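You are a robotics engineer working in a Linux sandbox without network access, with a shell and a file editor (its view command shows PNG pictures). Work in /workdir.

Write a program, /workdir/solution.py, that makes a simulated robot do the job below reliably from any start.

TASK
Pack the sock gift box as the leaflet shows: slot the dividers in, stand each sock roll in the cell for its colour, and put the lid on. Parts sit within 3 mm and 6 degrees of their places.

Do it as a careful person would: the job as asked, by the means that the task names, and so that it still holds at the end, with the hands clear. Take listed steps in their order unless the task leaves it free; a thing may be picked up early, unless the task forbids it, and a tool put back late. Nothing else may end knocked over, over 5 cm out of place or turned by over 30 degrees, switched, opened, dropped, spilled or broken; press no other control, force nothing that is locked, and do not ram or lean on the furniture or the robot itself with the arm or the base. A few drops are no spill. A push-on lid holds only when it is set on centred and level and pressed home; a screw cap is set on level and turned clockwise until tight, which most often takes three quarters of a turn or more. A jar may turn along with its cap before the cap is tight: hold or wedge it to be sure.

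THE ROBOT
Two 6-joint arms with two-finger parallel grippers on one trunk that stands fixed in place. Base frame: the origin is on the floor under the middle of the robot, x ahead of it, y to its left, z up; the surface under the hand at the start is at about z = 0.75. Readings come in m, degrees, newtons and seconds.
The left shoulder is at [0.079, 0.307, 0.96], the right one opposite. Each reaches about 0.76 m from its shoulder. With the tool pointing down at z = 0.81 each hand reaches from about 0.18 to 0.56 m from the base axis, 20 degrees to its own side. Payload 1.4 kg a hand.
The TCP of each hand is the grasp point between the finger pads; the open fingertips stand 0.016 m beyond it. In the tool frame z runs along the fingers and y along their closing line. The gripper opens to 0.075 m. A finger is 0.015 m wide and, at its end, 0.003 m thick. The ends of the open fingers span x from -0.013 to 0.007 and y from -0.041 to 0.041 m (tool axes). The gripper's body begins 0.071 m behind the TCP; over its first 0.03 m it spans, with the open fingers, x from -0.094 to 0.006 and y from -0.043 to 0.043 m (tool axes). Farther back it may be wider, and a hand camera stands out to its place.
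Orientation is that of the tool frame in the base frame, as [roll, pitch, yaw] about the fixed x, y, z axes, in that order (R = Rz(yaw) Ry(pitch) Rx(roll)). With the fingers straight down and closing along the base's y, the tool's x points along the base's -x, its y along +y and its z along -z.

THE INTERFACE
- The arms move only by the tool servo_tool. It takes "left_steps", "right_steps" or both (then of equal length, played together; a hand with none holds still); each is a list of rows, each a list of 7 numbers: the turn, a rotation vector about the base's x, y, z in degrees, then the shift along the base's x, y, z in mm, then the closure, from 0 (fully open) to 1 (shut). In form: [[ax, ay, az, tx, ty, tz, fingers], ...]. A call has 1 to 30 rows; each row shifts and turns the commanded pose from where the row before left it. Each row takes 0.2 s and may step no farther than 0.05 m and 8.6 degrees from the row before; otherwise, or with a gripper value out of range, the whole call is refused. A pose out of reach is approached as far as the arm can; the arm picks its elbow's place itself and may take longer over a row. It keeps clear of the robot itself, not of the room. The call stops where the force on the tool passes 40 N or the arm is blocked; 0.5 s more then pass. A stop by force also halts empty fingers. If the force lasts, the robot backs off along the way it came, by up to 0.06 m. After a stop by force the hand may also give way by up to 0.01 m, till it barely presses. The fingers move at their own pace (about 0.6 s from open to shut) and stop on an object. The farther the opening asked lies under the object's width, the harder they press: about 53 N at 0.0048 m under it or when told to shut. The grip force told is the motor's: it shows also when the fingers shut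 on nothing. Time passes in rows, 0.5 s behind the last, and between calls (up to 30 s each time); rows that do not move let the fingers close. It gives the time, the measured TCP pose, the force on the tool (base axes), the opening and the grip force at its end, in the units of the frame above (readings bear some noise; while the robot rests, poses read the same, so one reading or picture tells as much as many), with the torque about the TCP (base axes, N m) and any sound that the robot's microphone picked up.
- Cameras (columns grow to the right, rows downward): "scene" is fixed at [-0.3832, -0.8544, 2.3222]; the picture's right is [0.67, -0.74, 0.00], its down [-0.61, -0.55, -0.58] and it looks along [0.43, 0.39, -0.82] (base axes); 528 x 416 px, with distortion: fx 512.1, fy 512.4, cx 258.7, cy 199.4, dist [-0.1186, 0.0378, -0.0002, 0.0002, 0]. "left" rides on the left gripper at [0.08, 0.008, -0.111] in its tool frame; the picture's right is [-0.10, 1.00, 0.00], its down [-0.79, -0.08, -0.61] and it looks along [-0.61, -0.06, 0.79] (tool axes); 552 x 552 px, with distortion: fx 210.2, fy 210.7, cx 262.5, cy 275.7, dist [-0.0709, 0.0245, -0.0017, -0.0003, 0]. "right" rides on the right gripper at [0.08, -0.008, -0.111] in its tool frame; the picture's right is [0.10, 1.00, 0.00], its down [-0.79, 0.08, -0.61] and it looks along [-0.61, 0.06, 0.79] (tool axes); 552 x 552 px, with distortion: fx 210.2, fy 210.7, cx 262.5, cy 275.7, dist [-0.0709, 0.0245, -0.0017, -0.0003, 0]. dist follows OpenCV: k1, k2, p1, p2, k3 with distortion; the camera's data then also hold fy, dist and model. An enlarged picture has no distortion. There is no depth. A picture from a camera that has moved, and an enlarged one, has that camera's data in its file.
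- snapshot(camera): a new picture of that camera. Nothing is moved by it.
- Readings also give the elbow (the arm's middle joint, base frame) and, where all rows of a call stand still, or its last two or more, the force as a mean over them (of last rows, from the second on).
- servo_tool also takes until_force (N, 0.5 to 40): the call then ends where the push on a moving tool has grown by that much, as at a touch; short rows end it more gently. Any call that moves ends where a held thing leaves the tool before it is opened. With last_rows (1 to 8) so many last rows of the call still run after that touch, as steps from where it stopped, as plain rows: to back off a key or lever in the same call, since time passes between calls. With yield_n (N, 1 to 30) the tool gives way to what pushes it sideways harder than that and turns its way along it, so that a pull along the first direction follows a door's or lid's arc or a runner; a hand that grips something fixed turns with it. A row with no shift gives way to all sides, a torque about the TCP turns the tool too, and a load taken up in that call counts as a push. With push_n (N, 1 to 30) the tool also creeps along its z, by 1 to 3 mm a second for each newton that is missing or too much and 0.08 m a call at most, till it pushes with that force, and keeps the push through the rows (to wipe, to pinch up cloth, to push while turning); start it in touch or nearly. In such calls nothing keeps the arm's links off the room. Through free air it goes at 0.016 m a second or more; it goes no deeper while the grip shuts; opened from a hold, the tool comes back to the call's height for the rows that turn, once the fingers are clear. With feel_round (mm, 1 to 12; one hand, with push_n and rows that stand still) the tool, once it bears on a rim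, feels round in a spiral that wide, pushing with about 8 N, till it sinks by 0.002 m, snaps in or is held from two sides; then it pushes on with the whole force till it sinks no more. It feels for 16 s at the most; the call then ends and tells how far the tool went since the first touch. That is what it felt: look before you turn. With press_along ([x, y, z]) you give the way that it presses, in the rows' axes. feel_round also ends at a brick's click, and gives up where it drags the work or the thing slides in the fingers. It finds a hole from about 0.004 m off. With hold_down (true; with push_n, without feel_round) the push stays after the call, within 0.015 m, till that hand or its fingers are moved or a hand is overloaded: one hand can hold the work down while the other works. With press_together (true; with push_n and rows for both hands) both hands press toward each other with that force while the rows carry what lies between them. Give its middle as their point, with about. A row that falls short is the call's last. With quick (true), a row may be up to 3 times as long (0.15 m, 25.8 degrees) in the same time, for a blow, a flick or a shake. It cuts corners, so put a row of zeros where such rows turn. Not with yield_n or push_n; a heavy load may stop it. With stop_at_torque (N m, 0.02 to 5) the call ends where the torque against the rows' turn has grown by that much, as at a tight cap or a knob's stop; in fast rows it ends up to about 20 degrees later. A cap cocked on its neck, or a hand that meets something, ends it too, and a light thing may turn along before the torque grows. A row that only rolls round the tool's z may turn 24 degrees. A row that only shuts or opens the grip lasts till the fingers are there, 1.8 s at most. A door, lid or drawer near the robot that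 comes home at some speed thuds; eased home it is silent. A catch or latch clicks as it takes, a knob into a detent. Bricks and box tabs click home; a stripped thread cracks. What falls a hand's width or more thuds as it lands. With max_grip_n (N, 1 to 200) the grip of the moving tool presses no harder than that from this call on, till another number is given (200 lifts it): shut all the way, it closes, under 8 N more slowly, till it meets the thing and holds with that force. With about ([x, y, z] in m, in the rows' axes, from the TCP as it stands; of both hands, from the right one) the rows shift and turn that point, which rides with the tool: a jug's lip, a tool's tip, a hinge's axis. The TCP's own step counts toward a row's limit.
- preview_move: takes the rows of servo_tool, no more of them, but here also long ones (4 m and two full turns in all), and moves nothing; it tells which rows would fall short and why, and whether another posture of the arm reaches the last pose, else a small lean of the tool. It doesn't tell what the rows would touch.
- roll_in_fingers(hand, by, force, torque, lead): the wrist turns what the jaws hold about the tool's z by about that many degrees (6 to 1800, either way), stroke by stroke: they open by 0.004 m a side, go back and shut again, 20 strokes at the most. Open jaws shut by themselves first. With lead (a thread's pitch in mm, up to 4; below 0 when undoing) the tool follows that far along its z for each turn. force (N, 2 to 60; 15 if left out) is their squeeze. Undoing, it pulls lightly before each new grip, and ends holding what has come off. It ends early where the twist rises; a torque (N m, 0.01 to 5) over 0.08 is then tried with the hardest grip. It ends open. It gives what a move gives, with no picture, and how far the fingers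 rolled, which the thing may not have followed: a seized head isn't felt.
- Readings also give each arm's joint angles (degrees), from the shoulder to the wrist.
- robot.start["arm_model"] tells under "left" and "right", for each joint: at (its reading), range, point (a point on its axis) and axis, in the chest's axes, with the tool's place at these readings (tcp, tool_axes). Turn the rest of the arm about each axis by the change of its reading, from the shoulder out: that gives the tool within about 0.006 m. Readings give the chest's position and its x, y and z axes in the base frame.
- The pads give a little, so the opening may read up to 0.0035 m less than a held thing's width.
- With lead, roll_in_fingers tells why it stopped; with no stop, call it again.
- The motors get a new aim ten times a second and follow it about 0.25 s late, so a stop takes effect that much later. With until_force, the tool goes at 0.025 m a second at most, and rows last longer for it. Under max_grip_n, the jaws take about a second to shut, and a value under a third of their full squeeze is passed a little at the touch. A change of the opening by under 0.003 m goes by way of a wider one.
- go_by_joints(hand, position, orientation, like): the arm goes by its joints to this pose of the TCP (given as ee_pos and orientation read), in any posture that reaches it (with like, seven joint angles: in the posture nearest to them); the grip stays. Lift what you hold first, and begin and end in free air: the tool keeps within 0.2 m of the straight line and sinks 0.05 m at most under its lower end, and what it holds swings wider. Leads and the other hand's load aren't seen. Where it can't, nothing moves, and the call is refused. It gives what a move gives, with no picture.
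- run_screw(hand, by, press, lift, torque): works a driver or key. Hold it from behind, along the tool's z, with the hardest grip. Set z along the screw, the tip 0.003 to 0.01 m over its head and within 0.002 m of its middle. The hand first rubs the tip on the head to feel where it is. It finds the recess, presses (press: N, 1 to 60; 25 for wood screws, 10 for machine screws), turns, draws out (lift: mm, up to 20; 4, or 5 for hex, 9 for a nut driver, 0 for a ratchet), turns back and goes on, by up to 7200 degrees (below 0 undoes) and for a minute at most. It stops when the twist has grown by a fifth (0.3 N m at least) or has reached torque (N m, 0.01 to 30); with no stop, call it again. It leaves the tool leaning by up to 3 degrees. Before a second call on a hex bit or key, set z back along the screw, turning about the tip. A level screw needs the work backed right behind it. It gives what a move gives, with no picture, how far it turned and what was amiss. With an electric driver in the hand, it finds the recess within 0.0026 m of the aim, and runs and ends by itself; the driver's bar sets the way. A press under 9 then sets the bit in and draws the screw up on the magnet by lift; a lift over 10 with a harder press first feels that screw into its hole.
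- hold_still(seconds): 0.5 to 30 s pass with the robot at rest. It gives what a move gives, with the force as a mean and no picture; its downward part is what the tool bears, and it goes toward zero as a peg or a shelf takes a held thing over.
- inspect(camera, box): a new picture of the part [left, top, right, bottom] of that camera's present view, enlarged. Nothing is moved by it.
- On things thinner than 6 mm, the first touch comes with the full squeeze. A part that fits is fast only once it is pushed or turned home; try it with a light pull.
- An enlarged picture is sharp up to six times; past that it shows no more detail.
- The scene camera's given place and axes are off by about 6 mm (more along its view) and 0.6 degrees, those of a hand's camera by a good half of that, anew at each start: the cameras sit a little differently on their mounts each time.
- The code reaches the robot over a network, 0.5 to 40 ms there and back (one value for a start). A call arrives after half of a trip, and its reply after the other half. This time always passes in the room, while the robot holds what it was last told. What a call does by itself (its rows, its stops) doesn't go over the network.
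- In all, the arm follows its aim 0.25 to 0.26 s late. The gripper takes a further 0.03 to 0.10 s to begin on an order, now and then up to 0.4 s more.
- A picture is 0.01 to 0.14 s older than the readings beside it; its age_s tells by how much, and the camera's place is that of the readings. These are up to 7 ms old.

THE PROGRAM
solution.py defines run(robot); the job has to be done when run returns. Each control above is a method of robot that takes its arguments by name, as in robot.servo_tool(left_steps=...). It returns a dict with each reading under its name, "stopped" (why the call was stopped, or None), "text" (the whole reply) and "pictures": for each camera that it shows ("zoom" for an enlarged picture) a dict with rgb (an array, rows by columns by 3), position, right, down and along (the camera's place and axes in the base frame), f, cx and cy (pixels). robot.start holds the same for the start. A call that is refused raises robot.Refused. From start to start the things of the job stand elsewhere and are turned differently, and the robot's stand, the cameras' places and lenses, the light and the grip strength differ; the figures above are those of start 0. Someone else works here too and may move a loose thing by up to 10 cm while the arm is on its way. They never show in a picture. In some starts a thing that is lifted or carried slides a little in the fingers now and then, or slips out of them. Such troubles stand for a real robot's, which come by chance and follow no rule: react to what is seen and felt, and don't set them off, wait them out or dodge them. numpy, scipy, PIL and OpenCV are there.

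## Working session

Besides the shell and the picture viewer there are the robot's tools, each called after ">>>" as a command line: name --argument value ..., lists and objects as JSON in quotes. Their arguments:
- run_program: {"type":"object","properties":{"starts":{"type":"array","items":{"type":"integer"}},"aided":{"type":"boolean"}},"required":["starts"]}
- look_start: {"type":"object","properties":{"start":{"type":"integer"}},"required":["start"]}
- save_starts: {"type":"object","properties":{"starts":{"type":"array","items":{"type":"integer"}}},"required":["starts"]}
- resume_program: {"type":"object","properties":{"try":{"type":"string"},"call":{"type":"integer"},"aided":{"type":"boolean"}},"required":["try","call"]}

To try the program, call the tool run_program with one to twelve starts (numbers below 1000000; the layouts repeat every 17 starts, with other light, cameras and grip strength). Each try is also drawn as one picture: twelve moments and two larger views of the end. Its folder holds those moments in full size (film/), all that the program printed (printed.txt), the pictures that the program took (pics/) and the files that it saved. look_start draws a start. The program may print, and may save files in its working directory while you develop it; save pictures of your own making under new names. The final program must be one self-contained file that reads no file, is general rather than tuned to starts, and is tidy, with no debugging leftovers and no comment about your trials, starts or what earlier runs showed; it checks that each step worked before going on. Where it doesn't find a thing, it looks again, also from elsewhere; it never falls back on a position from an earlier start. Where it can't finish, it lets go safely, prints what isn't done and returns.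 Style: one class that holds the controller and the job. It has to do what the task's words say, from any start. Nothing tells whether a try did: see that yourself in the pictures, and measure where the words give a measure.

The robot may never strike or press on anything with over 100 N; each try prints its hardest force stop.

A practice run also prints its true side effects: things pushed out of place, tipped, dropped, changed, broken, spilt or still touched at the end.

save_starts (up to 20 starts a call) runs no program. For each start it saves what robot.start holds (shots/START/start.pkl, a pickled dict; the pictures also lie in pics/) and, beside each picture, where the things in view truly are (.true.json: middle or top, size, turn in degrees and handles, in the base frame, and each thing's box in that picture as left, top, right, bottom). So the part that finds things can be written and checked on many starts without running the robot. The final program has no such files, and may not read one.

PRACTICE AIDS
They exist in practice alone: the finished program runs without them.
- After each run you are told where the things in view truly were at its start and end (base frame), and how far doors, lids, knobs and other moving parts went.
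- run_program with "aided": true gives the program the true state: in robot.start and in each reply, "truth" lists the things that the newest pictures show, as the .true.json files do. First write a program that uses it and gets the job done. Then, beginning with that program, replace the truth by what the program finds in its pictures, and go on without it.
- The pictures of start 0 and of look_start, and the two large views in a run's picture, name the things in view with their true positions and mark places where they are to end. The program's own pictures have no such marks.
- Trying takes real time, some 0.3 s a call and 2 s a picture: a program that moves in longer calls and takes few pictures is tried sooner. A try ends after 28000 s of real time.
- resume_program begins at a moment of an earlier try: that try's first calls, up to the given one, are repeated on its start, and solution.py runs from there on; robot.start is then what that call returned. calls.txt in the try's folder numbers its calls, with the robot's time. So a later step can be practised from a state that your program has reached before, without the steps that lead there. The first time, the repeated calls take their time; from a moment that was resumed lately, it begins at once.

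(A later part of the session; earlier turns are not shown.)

```bash
cd /workdir/dev; ./lg 011_start5 23 60 -t | grep -v '>>' | cut -c1-150 | head -32; echo;  ./lg 011_start7 23 290 | grep -v '>>\|slid\|dividers' | cut -c1-90 | tr '\n' ' '
```

```text
#26 dividers (209.0 [418.7 -326.4] 1.36 True) (158.0 [300.9 -320.] 1.14 True) (209.0 [457.7 -328.] 1.1 True) (158.0 [340.3 -321.4] 1.05 True) (158.0 [
#26 plan 7.56 10.0 -91.33 90.0 
#28 hover (209.0 [-6.3 3.3 -0. 0. 0. -0.3] 2.56) 
#33 hover (209.0 [0.1 -0. -0. 0. -0. -0.1] 2.36) 
 #39 TRUE long [437,-315,792] y-90 t0 
#40 held [-0.2 -0. -0. 0. 0. 0.2] 0.72 18 
 #41 TRUE long [356,-21,829] y89 t1 
#43 held [-9.5 0. -1.3 -0. 0.8 -0.] 0.88 22 
 #44 TRUE long [353,-14,820] y90 t1 
 #46 TRUE long [355,-12,813] y90 t1 
 #48 TRUE long [355,-12,812] y90 t2 
 #52 TRUE long [354,-12,811] y90 t2 
 #54 TRUE gift box [329,-19,771] y-90 t0; long [355,-8,805] y90 t3 
#54 entered [-1.1 -3.5 -33.7 -1. 0. 0.] True 
 #55 TRUE gift box [330,-17,771] y-90 t0; long [356,-6,805] y90 t3 
 #56 TRUE long [351,-11,828] y90 t2 
 #57 TRUE long [355,-12,828] y90 t2 
#59 held [-2.5 0. 0.4 -0. -0.6 -0.] 0.66 19 
 #60 TRUE long [356,-7,821] y90 t1 

#27 plan 7.48 10.0 -89.11 90.0  #29 hover (209.0 [-3.6 4.3 -0. 0. -0. -0.2] 2.51)  #33 hover (209.0 [-0.4 0.1 0. 0. -0. 0.] 2.21)  #40 held [1.7 -0.3 -0. 0. -0.1 0.] 0.76 19  #43 held [-7. 0. 0.2 -0. -0.1 -0.] 0.76 19  #50 entered [-5.6 -6.2 -35.2 -2. 0.7 -0.4] True  #55 held [0. -0. -1.6 0. -2.5 0.] 0.72 21  #60 entered [-1.9 -2.8 -38.8 -0.9 0.6 -0.2] True  #65 held [6.8 -0. -1.9 0. 0.9 0.] 0.72 21  #70 entered [-0.9 -0.5 -33.5 -0.7 0.4 -0.2] True  #81 seated [0.7 0.1 1.2 -0. 0. -0.] 0.95 69  #81 plan 7.55 10.0 -89.02 90.0  #83 hover (209.0 [-2. 3.4 -0. -0. -0. -1.] 2.38)  #87 hover (209.0 [-0.7 0.1 -0. -0.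 -0. 0.] 1.86)  #95 held [-1.2 -0.1 -0. 0. -0. 0.1] 0.64 16  #98 held [-0.5 0. -1.3 -0. -0. -0.1] 0.89 24  #107 entered [-0.4 -3.1 -34.2 -1. 0.1 -0.2] True  #112 held [-0.5 0. -1.3 -0. -0.1 -0.] 0.89 24  #119 entered [-1. -2. -33.9 -0.5 0.1 -0.2] False  #120 entered [-1.8 -3.6 -31.4 -1. 0.4 -0.2] True  #130 seated [0.6 0. 1.2 -0. 0. 0.] 0.87 61  #130 plan 7.48 10.0 -89.32 -0.0  #132 hover (158.0 [0.7 1.4 0. -0. -0. -0.7] 1.71)  #135 hover (158.0 [-0.8 -0.1 0. 0. -0. 0.1] 1.94)  #142 held [-1.2 -0.1 -0. 0. -0. 0.2] 0.84 16  #145 held [-0.5 0. -0.2 -0. -0. -0.] 0.89 17  #158 entered [-1.1 -1.4 -37.4 -0.6 0.1 -0.1] True  #163 held [-0.5 0. 0.1 -0. -0.1 -0.] 0.95 18  #170 entered [-0.1 -0.7 -37. -0.1 0.4 0.1] True  #175 held [-0.5 0. 0.3 -0. -0.2 -0.] 0.89 17  #182 entered [-1.3 -0.6 -37.3 -0.3 0.4 -0.4] True  #187 held [-0.5 0. 0.1 -0. -0.2 -0.] 0.89 17  #194 entered [1.6 -0.9 -24.4 0.2 0. -0.4] False  #204 seated [0.3 0.1 2. -0. 0.3 0.1] 1.0 58  #204 plan 7.37 10.0 90.78 -0.0  #206 hover (158.0 [-1.3 -0.7 -0. 0. 0. -0.1] 1.42)  #209 hover (158.0 [0.3 -0.1 0. 0. 0. 0.] 1.54)  #220 held [2. -0.1 0. 0. 0. 0.] 0.84 16  #223 held [-0.3 0. 0.2 -0. -0.1 -0.] 0.94 16  #230 entered [-1.1 -1.1 -38.8 0. 0.2 0.3] True  #242 seated [0.3 0.1 1.4 -0. 0. 0.] 0.9 52  #248 plan 7.41 10.0 -91.84 -0.0  #250 hover  #256 plan 7.44 10.0 -92.39 -0.0  #258 hover  #264 plan 7.44 10.0 -92.29 -0.0  #266 hover  #272 plan 7.51 10.0 -90.36 -0.0  #274 hover  #280 plan 7.43 10.0 -92.32 -0.0  #282 hover  
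```

```bash
cd /workdir/dev; grep -m4 TEXT ../runs/011_start2/log.txt | cut -c1-520;  grep '#2[48] t' ../runs/011_start2/log.txt | cut -c1-150; echo; ./lg 011_start13 75 140 -t | grep 'held\|gift\|STOP\|TEXT' | cut -c1-170 | head -24; ./lg 011_start7 243 266 | grep dividers
```

```text
  #26 t46.2 r n15 d [ 143.7   12.5 -161.4] at [ 575.1 -401.3  847.5] F [-3.7, 1.0, -0.2] op 30.0 g 0.1 TEXT right hand out of reach, approached as far as the arm can: row 13 (row 13: the arm can't take that pose from this posture; short by 0.003 m and 1.0 degrees)
  #30 t48.8 r n16 d [-137.3  -39.9  173.4] at [ 567.4 -374.   867.1] F [5.2, 0.7, 0.3] op 0.0 g 39.4 TEXT right hand out of reach, approached as far as the arm can: row 2 (row 2: joint 4 at its end (1 is at the shoulder); short by 0.025 m and 0.0 degrees)
  #32 t52.1 r n30 d [  99.3    0.9 -127.8] at [ 572.3 -373.5  879.9] F [1.3, 0.3, 0.6] op 30.0 g 0.1 TEXT right hand out of reach, approached as far as the arm can: row 1 (row 1: joint 4 at its end (1 is at the shoulder); short by 0.014 m and 7.0 degrees)
  #35 t56.2 r n28 d [-91.   11.4 156.1] at [ 577.5 -373.1  879.1] F [0.2, 0.2, 1.1] op 0.0 g 39.8 TEXT right hand out of reach, approached as far as the arm can: row 8 (row 8: joint 6 at its end (1 is at the shoulder); short by 0.005 m and 8.0 degrees)
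  #24 t40.9 r n9 d [193.   86.7  29.4] at [ 434.7 -414.3  979.3] F [-1.2, 0.0, -1.6] op 0.0 g 38.2
  #28 t47.8 r n4 d [ -6.4  27.4 -12. ] at [ 576.5 -373.9  845.3] F [4.6, 0.2, 0.7] op 30.0 g 0.1

 #76 TRUE gift box [490,-151,771] y-90 t0; long [516,-149,801] y90 t6 
 #79 TRUE gift box [491,-149,771] y-90 t0; long [519,-146,797] y90 t7 
 #80 TRUE gift box [489,-151,771] y-91 t0; long [514,-151,821] y90 t6 
#83 held [2.7 0. 1.6 -0. -2.5 -0.] 0.82 14 
 #92 TRUE gift box [489,-150,771] y-91 t0; long [517,-147,802] y89 t4 
 #93 TRUE gift box [490,-150,771] y-91 t0; long [518,-146,798] y89 t7 
 #95 TRUE gift box [490,-149,771] y-91 t0; long [518,-146,793] y89 t10 
 #96 TRUE gift box [484,-154,771] y-93 t0; long [506,-154,817] y89 t7 
#99 held [-0.2 0. -1.7 -0. -3.1 0.] 0.82 18 
 #107 TRUE gift box [484,-155,771] y-93 t0; long [509,-155,801] y87 t5 
 #109 TRUE gift box [486,-152,771] y-93 t0; long [511,-154,793] y87 t6 
 #111 TRUE gift box [488,-151,771] y-93 t0; long [513,-153,791] y87 t6 
 #112 TRUE gift box [477,-155,791] y-93 t1; long [503,-157,811] y86 t5 
 #113 TRUE gift box [482,-156,810] y-93 t2; long [507,-157,831] y86 t5 
 #116 TRUE gift box [481,-132,848] y-161 t18; long [496,-154,869] y19 t13 
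 #119 TRUE gift box [480,-132,871] y-161 t19; long [495,-154,892] y19 t13 
 #122 TRUE gift box [479,-132,895] y-161 t19; long [494,-154,916] y19 t13 
 #125 TRUE gift box [270,-482,916] y-179 t25; long [280,-507,936] y1 t20 
#244 dividers (158.0 [269.1 -317.5] 1.37 False) (209.0 [453.4 -460.1] 0.87 True) 
#246 dividers (158.0 [274.6 -318.9] 1.04 False) 
#248 dividers (158.0 [464.4 -500.2] 0.82 True) 
#250 >> find_dividers 158.0 
#252 dividers (158.0 [269.1 -316.8] 1.32 False) (209.0 [454. -457.] 0.8 True) 
#254 dividers (158.0 [274.6 -318.9] 1.05 False) 
#256 dividers (158.0 [464.8 -478.5] 0.87 True) 
#258 >> find_dividers 158.0 
#260 dividers (158.0 [268.9 -317.1] 1.37 False) (209.0 [453.6 -477.1] 0.86 True) 
#262 dividers (158.0 [274.5 -318.7] 1.05 False) 
#264 dividers (158.0 [465.9 -477.5] 0.92 True) 
#266 >> find_dividers 158.0 
```

```bash
cd /workdir && wc -l dev/src/*.py dev/*.py && cat dev/src/0_head.py dev/src/1_models.py
```

```text
   143 dev/src/0_head.py
    96 dev/src/1_models.py
   135 dev/src/2_picture.py
    56 dev/src/2a_divsight.py
   153 dev/src/3_motion.py
   215 dev/src/4_sight.py
   144 dev/src/5_div.py
    19 dev/src/9_run.py
    41 dev/base.py
   961 dev/core.py
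    10 dev/ed.py
    17 dev/fr.py
     8 dev/fr2.py
    92 dev/geo.py
    37 dev/kin.py
    11 dev/mont.py
    13 dev/reach.py
    22 dev/summ.py
     5 dev/t.py
     8 dev/t2.py
    38 dev/tools.py
    59 dev/wrap.py
  2283 total
"""Pack the sock gift box: five dividers, twelve sock rolls, the lid.

The arms' readings are several millimetres and degrees off, so every grasp and
every placement is steered by the hand cameras: edge models of the parts are
fitted to enlarged pictures, and the hand is corrected until the part is where
it belongs. Lengths are in mm, angles in degrees, poses are 4 x 4 matrices.
"""
from functools import partial
from itertools import product
from types import SimpleNamespace as Record

import cv2
import numpy as np
from scipy.ndimage import map_coordinates, maximum_filter
from scipy.spatial.transform import Rotation

TABLE, TRAY = 750.0, 754.0
JAW = 75.0                      # widest opening
FINGERTIP = 16.0                # reach of the fingers beyond the TCP
PLATFORM = (162.0, 437.0, 858.0)  # front, side and top of the robot's own plate
JOINT_LOW = np.array([-148, -88, 14, -88, -88, -118])
JOINT_HIGH = np.array([148, 118, 175, 88, 88, 118])

# The kit. A part's frame is at the middle of its foot, z up. The box and the
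# lid have x along their short side; a divider has x along its length.
PITCH = 51.0
FLOOR, SHOULDER, RIM = 4.0, 24.5, 42.0
BOX_INNER, BOX_RIM, BOX_OUTER = (76.5, 102.0), (82.3, 107.8), (86.5, 112.0)
LONG, SHORT, DIVIDER_HEIGHT, CHAMFER = 209.0, 158.0, 36.0, 2.3
ROLL_RADIUS, ROLL_HEIGHT = 21.0, 52.0

# The leaflet: rows from the far side to the near one, cells from left to right.
PATTERN = (("pink", "yellow", "green", "red"),
           ("blue", "grey", "grey", "blue"),
           ("red", "green", "yellow", "pink"))


# ---------------------------------------------------------------- geometry

def frame(at=(0, 0, 0), turn=(0, 0, 0)):
    """The pose with this position and this rotation vector."""
    pose = np.eye(4)
    pose[:3, :3] = cv2.Rodrigues(np.radians(np.asarray(turn, float)))[0]
    pose[:3, 3] = at
    return pose


def upright(at, heading=0.0):
    return frame(at, (0, 0, heading))


def hand_frame(at, heading, tilt):
    """Jaws level, fingers leaning by `tilt` from straight down toward `heading`."""
    return upright(at, heading) @ frame(turn=(0, 180 - tilt, 0))


def inverse(pose):
    back = np.eye(4)
    back[:3, :3] = pose[:3, :3].T
    back[:3, 3] = -pose[:3, :3].T @ pose[:3, 3]
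    return back


def carry(pose, points):
    """Points given in a frame, expressed in that frame's parent."""
    return np.asarray(points, float) @ pose[:3, :3].T + pose[:3, 3]


def difference(start, end):
    """Shift and rotation vector, in the parent's axes, from one pose to another."""
    turn = Rotation.from_matrix(end[:3, :3] @ start[:3, :3].T).as_rotvec(degrees=True)
    return np.r_[end[:3, 3] - start[:3, 3], turn]


def moved(pose, change):
    """The pose after a shift and a turn about its own origin, in the parent's axes."""
    result = frame(pose[:3, 3] + change[:3], change[3:])
    result[:3, :3] = result[:3, :3] @ pose[:3, :3]
    return result


def raised(pose, height):
    return frame((0, 0, height)) @ pose


def offset(reference, pose):
    """Shift and rotation vector of a pose in the axes of a reference pose."""
    return difference(np.eye(4), inverse(reference) @ pose)


def heading_of(pose):
    return float(np.degrees(np.arctan2(-pose[0, 1], pose[1, 1])))


def lean_of(pose):
    return float(np.degrees(np.arccos(np.clip(pose[2, 2], -1, 1))))


def length(vector):
    return np.linalg.norm(vector, axis=-1)


def block(half, low, high):
    """The corners of an upright block."""
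    return np.array(list(product((-half[0], half[0]), (-half[1], half[1]), (low, high))), float)


# -------------------------------------------------------------- kinematics

def arm_base(side):
    return np.array([60.0, 300.0 if side == "left" else -300.0, 960.0])


def bearing(side, at):
    """The direction in which a point lies from an arm's base."""
    return float(np.degrees(np.arctan2(at[1] - arm_base(side)[1], at[0] - arm_base(side)[0])))


def tool_pose(side, joints):
    swing, shoulder, elbow, pitch, yaw, roll = joints
    return (upright(arm_base(side), swing) @ frame((20, 0, 0), (0, shoulder, 0))
            @ frame((0, 0, 264), (0, elbow - 90, 0)) @ frame((245, 0, 60), (0, pitch, 0))
            @ upright((74, 0, 0), yaw) @ frame(turn=(roll, 0, 0))
            @ frame((166, 0, -44), (0, 90, 0)))


def joint_angles(side, pose):
    """Inverse of tool_pose. Out of reach, the elbow's angle comes out under its limit."""
    wrist = carry(pose, (-44, 0, -166)) - arm_base(side)
    swing = np.arctan2(wrist[1], wrist[0])
    axes = upright((0, 0, 0), -np.degrees(swing))[:3, :3] @ pose[:3, :3]
    dip = np.arctan2(-axes[2, 2], axes[0, 2])
    out = np.hypot(wrist[0], wrist[1]) - 20 - 74 * np.cos(dip)
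    up = wrist[2] + 74 * np.sin(dip)
    upper, fore, crank = 264.0, np.hypot(245, 60), np.arctan2(60, 245)
    cosine = (out ** 2 + up ** 2 - upper ** 2 - fore ** 2) / (2 * upper * fore)
    bend = np.arccos(max(cosine, -1)) if cosine <= 1 else -np.arccosh(cosine)
    shoulder = np.arctan2(out, up) - np.arctan2(fore * np.sin(bend), upper + fore * np.cos(bend))
    elbow = bend + crank
    return np.degrees([swing, shoulder, elbow, dip + np.pi / 2 - shoulder - elbow,
                       np.arcsin(np.clip(axes[1, 2], -1, 1)), np.arctan2(axes[1, 0], axes[1, 1])])


# ------------------------------------------------------------- edge models
# A model gives, for an eye at a place in the part's frame, one row per edge
# point: the point, the edge's direction, and the side that is the brighter.

def edge(start, end, bright, count):
    points = np.linspace(start, end, count)
    along = np.subtract(end, start) / length(np.subtract(end, start))
    return np.hstack([points, np.tile(np.r_[along, bright], (count, 1))])


def on_wall(axis, sign, out, along, up):
    """A vector given from one of a rectangle's four sides."""
    return (sign * out, along, up) if axis == 0 else (along, sign * out, up)


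def grid_lines(count):
    return (np.arange(count) - (count - 1) / 2) * PITCH


def finger_edges(_eye, opening):
    rows = []
    for s in (-1, 1):
        y = s * opening / 2
        rows += [edge((7, y + s * 2.9, 12), (7, y + s * 6.1, -6), (0, s, 0), 10),
                 edge((7, y + s * 7.8, -14), (7, y + s * 21.5, -32), (0, s, 0), 10),
                 edge((-5, y - s * 0.45, 12), (-30, y + s * 0.85, -12), (0, -s, 0), 10),
                 edge((7, y + s * 0.8, 14), (7, y + s * 1.6, 14), (1, 0, 1), 3)]
    return np.vstack(rows)


def box_outline(eye):
    """Where the box's white ends: at the rim, or at the blue base on sides facing the eye."""
    rows = []
    for axis, sign in product((0, 1), (-1, 1)):
        at = partial(on_wall, axis, sign)
        out, half = BOX_RIM[axis], BOX_RIM[1 - axis] - 4
        z = SHOULDER if sign * eye[axis] > out else RIM
        rows.append(edge(at(out, -half, z), at(out, half, z), at(-1, 0, 0), 28))
    return np.vstack(rows)


def box_edges(eye, dividers=()):
    """Outline, rim, liner and grooves, and the tops of the dividers that are in."""
    rows = [box_outline(eye)]
    for axis, sign in product((0, 1), (-1, 1)):
        at = partial(on_wall, axis, sign)
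        out, half, inner = BOX_RIM[axis], BOX_RIM[1 - axis] - 4, BOX_INNER[axis]
        slant = (sign * eye[axis] - out) / max(eye[2] - RIM, 1)
        if slant > 0.15:
            rows.append(edge(at(out, -half, RIM), at(out, half, RIM), at(-1, 0, 0), 20))
        elif slant < -0.15:
            rows += [edge(at(inner, m - 18, RIM), at(inner, m + 18, RIM), at(1, 0, 0), 4)
                     for m in grid_lines(4 - axis)]
            for m, s in product(grid_lines(3 - axis), (-1, 1)):
                if (axis, m) not in dividers:
                    rows.append(edge(at(inner, m + s * 1.9, 30), at(inner, m + s * 1.9, 37),
                                     at(0, s, 0), 2))
    for axis, place in dividers:
        top = FLOOR + DIVIDER_HEIGHT
        s = 1 if eye[1 - axis] > place else -1
        at = partial(on_wall, 1 - axis, 1)
        rows += [edge(at(place + s * 1.5, m - 16, top), at(place + s * 1.5, m + 16, top),
                      at(-s, 0, 0), 4) for m in grid_lines(3 + axis)]
    return np.vstack(rows)


def divider_spans(size):
    """The stretches of a divider's top; a long one's is broken by three slots."""
    cuts = [m + s * 1.9 for m in grid_lines(3) for s in (-1, 1)] if size == LONG else []
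    return np.reshape([-size / 2, *cuts, size / 2], (-1, 2))


def divider_ends(eye, size):
    """Where those stretches end: at the foot of their chamfers, if these face the eye."""
    rows = []
    for span in divider_spans(size):
        for x, s in zip(span, (1, -1)):
            faces = eye[2] - DIVIDER_HEIGHT > s * (eye[0] - x)
            x, z = (x, DIVIDER_HEIGHT - CHAMFER) if faces else (x + s * CHAMFER, DIVIDER_HEIGHT)
            rows.append(edge((x, -0.5, z), (x, 0.5, z), (s, 0, 0), 3))
    return np.vstack(rows)


def divider_edges(eye, size):
    """The bright top face of a divider."""
    sides = [edge((a + 5, s * 1.5, DIVIDER_HEIGHT), (b - 5, s * 1.5, DIVIDER_HEIGHT),
                  (0, -s, 0), int((b - a) / 6)) for a, b in divider_spans(size) for s in (-1, 1)]
    return np.vstack([divider_ends(eye, size), *sides])


def roll_solid(low=0.0, pad=0.0):
    angles = np.radians(np.arange(0, 360, 20))
    return np.array([((ROLL_RADIUS + pad) * np.cos(a), (ROLL_RADIUS + pad) * np.sin(a), z)
                     for a in angles for z in (low, ROLL_HEIGHT + pad)])
```

```bash
cd /workdir && cat dev/src/2_picture.py dev/src/2a_divsight.py
```

```text
# ---------------------------------------------------------------- pictures

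def project(view, points):
    seen = carry(inverse(view.pose), points)
    return view.focal * seen[..., :2] / np.maximum(seen[..., 2:], 5.0) + view.centre


def eye_in(view, pose):
    return carry(inverse(pose), view.pose[:3, 3])


def masked(view, solids):
    """The view without the pixels that these convex solids cover."""
    usable = view.usable.copy()
    for corners in solids:
        if carry(inverse(view.pose), corners)[:, 2].max() > 15:
            pixels = np.clip(project(view, corners), -9000, 9000).astype(np.int32)
            cv2.fillConvexPoly(usable, cv2.convexHull(pixels), 0)
    return Record(**{**vars(view), "usable": usable})


def sample(image, pixels, order=1):
    return map_coordinates(image, [pixels[..., 1], pixels[..., 0]], order=order, mode="nearest")


def whiteness(view):
    return view.rgb.min(axis=2)


def trace(view, pose, edges):
    """A model's pixels, their normals toward the bright side, and which of them are in sight."""
    pixels = project(view, carry(pose, edges[:, :3]))
    along = project(view, carry(pose, edges[:, :3] + 0.1 * edges[:, 3:6])) - pixels
    bright = project(view, carry(pose, edges[:, :3] + 0.1 * edges[:, 6:9])) - pixels
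    normal = along[:, ::-1] * (-1, 1) / (length(along)[:, None] + 1e-12)
    normal *= np.sign((bright * normal).sum(axis=1))[:, None]
    return pixels, normal, sample(view.usable, pixels, order=0) > 0


def nearest_steps(image, pixels, normal, reach):
    """Where the image rises along each normal, and whether it clearly does."""
    steps = np.arange(-reach - 1, reach + 1.01, 0.5)
    line = pixels[:, None] + steps[:, None] * normal[:, None]
    beside = (normal[:, ::-1] * (-1.2, 1.2))[:, None]
    profile = sum(sample(image, line + k * beside) for k in (-1, 0, 1)) / 3
    slope = profile[:, 2:] - profile[:, :-2]
    before, here, after = slope[:, :-2], slope[:, 1:-1], slope[:, 2:]
    steps = steps[2:-2]
    merit = here * (here >= before) * (here > after) * np.exp(-(steps / reach) ** 2)
    best = np.arange(len(pixels)), merit.argmax(axis=1)
    curve = np.minimum(before[best] - 2 * here[best] + after[best], -1e-6)
    shift = steps[best[1]] + np.clip(0.25 * (before[best] - after[best]) / curve, -0.5, 0.5)
    return pixels + shift[:, None] * normal, merit[best] > 3.5


def fit(view, image, model, prior, spread, reaches=(6, 4, 3, 2), start=None):
    """Fit a part's pose to the picture's edges.

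    `spread` tells how far the pose may be from `prior`, as shifts and turns in
    the part's own axes. The result tells what share of the edges in sight were
    found (support), how many (count), and the pose's remaining doubt.
    """
    pose = prior if start is None else start
    stiffness = np.diag(1.0 / np.square(spread))
    for reach in reaches:
        edges = model(eye_in(view, pose))
        pixels, normal, visible = trace(view, pose, edges)
        if visible.sum() < 8:
            return Record(pose=pose, support=0.0, count=0, doubt=np.array(spread, float))
        points, normal = edges[visible, :3], normal[visible]
        target, found = nearest_steps(image, pixels[visible], normal, reach)
        scale = max(0.6, reach / 4)
        for _ in range(4):
            relative = inverse(view.pose) @ pose
            seen = carry(relative, points)
            flat = seen[:, :2] / seen[:, 2:]
            miss = ((target - view.focal * flat - view.centre) * normal).sum(axis=1)
            pull = np.c_[normal, -(flat * normal).sum(axis=1)] * view.focal / seen[:, 2:]
            pull = pull @ relative[:3, :3]
            slopes = np.c_[pull, np.radians(np.cross(points, pull))]
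            weighted = slopes.T * found / (2 * (scale ** 2 + miss ** 2))
            firmness = weighted @ slopes + stiffness
            step = np.linalg.solve(firmness, weighted @ miss - stiffness @ offset(prior, pose))
            pose = pose @ frame(step[:3], step[3:])
    hits = found & (np.abs(miss) < max(1.0, reach / 2))
    return Record(pose=pose, support=hits.mean(), count=int(hits.sum()),
                  doubt=np.sqrt(np.diag(np.linalg.inv(firmness))))


def plan_view(view, image, centre, half, cell):
    """The picture as a map of the level plane through `centre`: rows along x, columns along y."""
    x, y = (np.arange(-n, n + 1) * cell for n in half)
    points = np.stack([*np.meshgrid(x, y, indexing="ij"), np.zeros((len(x), len(y)))], axis=-1)
    pixels = project(view, points + centre).astype(np.float32)
    return (cv2.remap(image, pixels, None, cv2.INTER_LINEAR, borderMode=cv2.BORDER_REPLICATE),
            cv2.remap(view.usable, pixels, None, cv2.INTER_NEAREST))


def search(view, image, model, guess, span, turns, cell, blur=0.8, keep=1):
    """Slide and turn a model over the table around `guess`; the best (score, pose) pairs."""
    eye = view.pose[:3, 3]
    level = carry(guess, model(eye_in(view, guess))[:, :3])[:, 2].max()

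    def flatten(points):
        return (eye + (points - eye) * ((level - eye[2]) / (points[:, 2:] - eye[2])))[:, :2]

    templates = []
    for turn in turns:
        pose = moved(guess, np.array([0, 0, 0, 0, 0, turn], float))
        edges = model(eye_in(view, pose))
        spots, along, bright = (flatten(carry(pose, edges[:, :3] + 0.1 * d))
                                for d in (0, edges[:, 3:6], edges[:, 6:9]))
        normal = (along - spots)[:, ::-1] * (-1, 1) / (length(along - spots)[:, None] + 1e-12)
        normal *= np.sign(((bright - spots) * normal).sum(axis=1))[:, None]
        templates.append((pose, np.rint((spots - guess[:2, 3]) / cell).astype(int), normal))
    border = max(np.abs(spots).max() for _, spots, _ in templates)
    nx, ny = np.ceil(np.broadcast_to(span, 2) / cell).astype(int)
    flat, usable = plan_view(view, image, np.r_[guess[:2, 3], level], (nx + border, ny + border), cell)
    slope = np.array(np.gradient(cv2.GaussianBlur(flat, (0, 0), blur)))
    slope *= usable / (np.hypot(*slope) + 6 / blur)
    best = np.full((2 * nx + 1, 2 * ny + 1), -1.0, np.float32)
    which = np.zeros(best.shape, int)
    for k, (_, spots, normal) in enumerate(templates):
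        score = np.zeros_like(best)
        for (i, j), (a, b) in zip(spots + border, (normal / len(normal)).tolist()):
            window = slope[:, i:i + 2 * nx + 1, j:j + 2 * ny + 1]
            score += a * window[0] + b * window[1]
        which[score > best] = k
        best = np.maximum(best, score)
    peaks = np.argwhere(best == maximum_filter(best, size=int(24 / cell)))
    peaks = peaks[np.argsort(-best[tuple(peaks.T)])[:keep]]
    return [(float(best[i, j]), frame(((i - nx) * cell, (j - ny) * cell, 0)) @ templates[which[i, j]][0])
            for i, j in peaks]


def shade(view, image, pose, points):
    """The logarithm of the image at a part's points; NaN where they are out of sight."""
    pixels = project(view, carry(pose, points))
    return np.where(sample(view.usable, pixels, order=0), np.log(sample(image, pixels) + 10), np.nan)


def slide_divider(view, image, size, pose, span, pull=0.0):
    """Slide a divider along its line to where the picture shows its bright top and its ends."""
    at = partial(shade, view, image, pose)
    x = np.arange(-span - size / 2 - 24, span + size / 2 + 24, 0.5)
    middle, left, right = (at(np.outer(x, (1, 0, 0)) + (0, y, DIVIDER_HEIGHT)) for y in (0, 2.8, -2.8))
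    ridge = np.nan_to_num(np.clip(middle - (left + right) / 2, 0, 0.16) / 0.08 - 1)
    shifts = np.arange(-span, span + 0.1, 0.25)
    beyond = np.abs(x - shifts[:, None]) - size / 2
    outside = (beyond > 4) & (beyond < 24)
    merit = ((beyond < 0) @ ridge - 3 * (outside @ ridge.clip(0))) * 0.5 / np.sqrt(size * SHORT)
    ends = divider_ends(eye_in(view, pose), size)
    spots = ends[:, :3] + shifts[:, None, None] * (1, 0, 0)
    inside = np.min([at(spots + d * ends[:, 6:]) for d in (0.8, 1.6, 3, 4.5, 6, 7.5, 9)], axis=0)
    steps = (inside - (at(spots - 0.6 * ends[:, 6:]) + at(spots - 1.4 * ends[:, 6:])) / 2).clip(-0.3, 0.6)
    merit += np.nan_to_num(steps) @ np.where(np.abs(ends[:, 0]) > size / 2 - 5, 0.3, 0.1)
    best = (merit - pull * np.abs(shifts)).argmax()
    return Record(size=size, pose=pose @ frame((shifts[best], 0, 0)), merit=merit[best],
                  whole=np.isfinite(steps[best, [1, -2]]).all())


def has_dark_side(view, image, pose):
    """Whether a bright line has a divider's darker face under it, as far as the eye can tell."""
    eye = eye_in(view, pose)
    top, high, low = (shade(view, image, pose, np.linspace((-70, 0, z), (70, 0, z), 40))
                      for z in (DIVIDER_HEIGHT, 26, 14))
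    darker = top - np.maximum(high, low)
    return abs(eye[1]) < eye[2] / 6 or (darker > 0.2).sum() > 3 * (darker < 0.2).sum()


def spot_dividers(view, guess, span, turns, keep):
    """The dividers that stand within `span` of a guess."""
    image = whiteness(view)
    spread = (0.3, 4, 0.05, 0.02, 0.02, 2)
    model = partial(divider_edges, size=SHORT)
    candidates = []
    for _, start in search(view, image, model, guess, span, turns, 1.0, blur=0.9, keep=keep):
        line = fit(view, image, model, start, spread, (4, 3, 2))
        for size in (LONG, SHORT) if line.support > 0.5 else ():
            pose = slide_divider(view, image, size, line.pose, 60).pose
            result = fit(view, image, partial(divider_edges, size=size), pose, spread, (3, 2))
            divider = slide_divider(view, image, size, result.pose, 4)
            if divider.merit > 0.8 and result.support > 0.6 and has_dark_side(view, image, divider.pose):
                candidates.append(divider)
    found = []
    for divider in sorted(candidates, key=lambda d: -d.merit):
        if all((np.abs(offset(other.pose, divider.pose)[:2]) > (150, 12)).any() for other in found):
            found.append(divider)
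    return found
```

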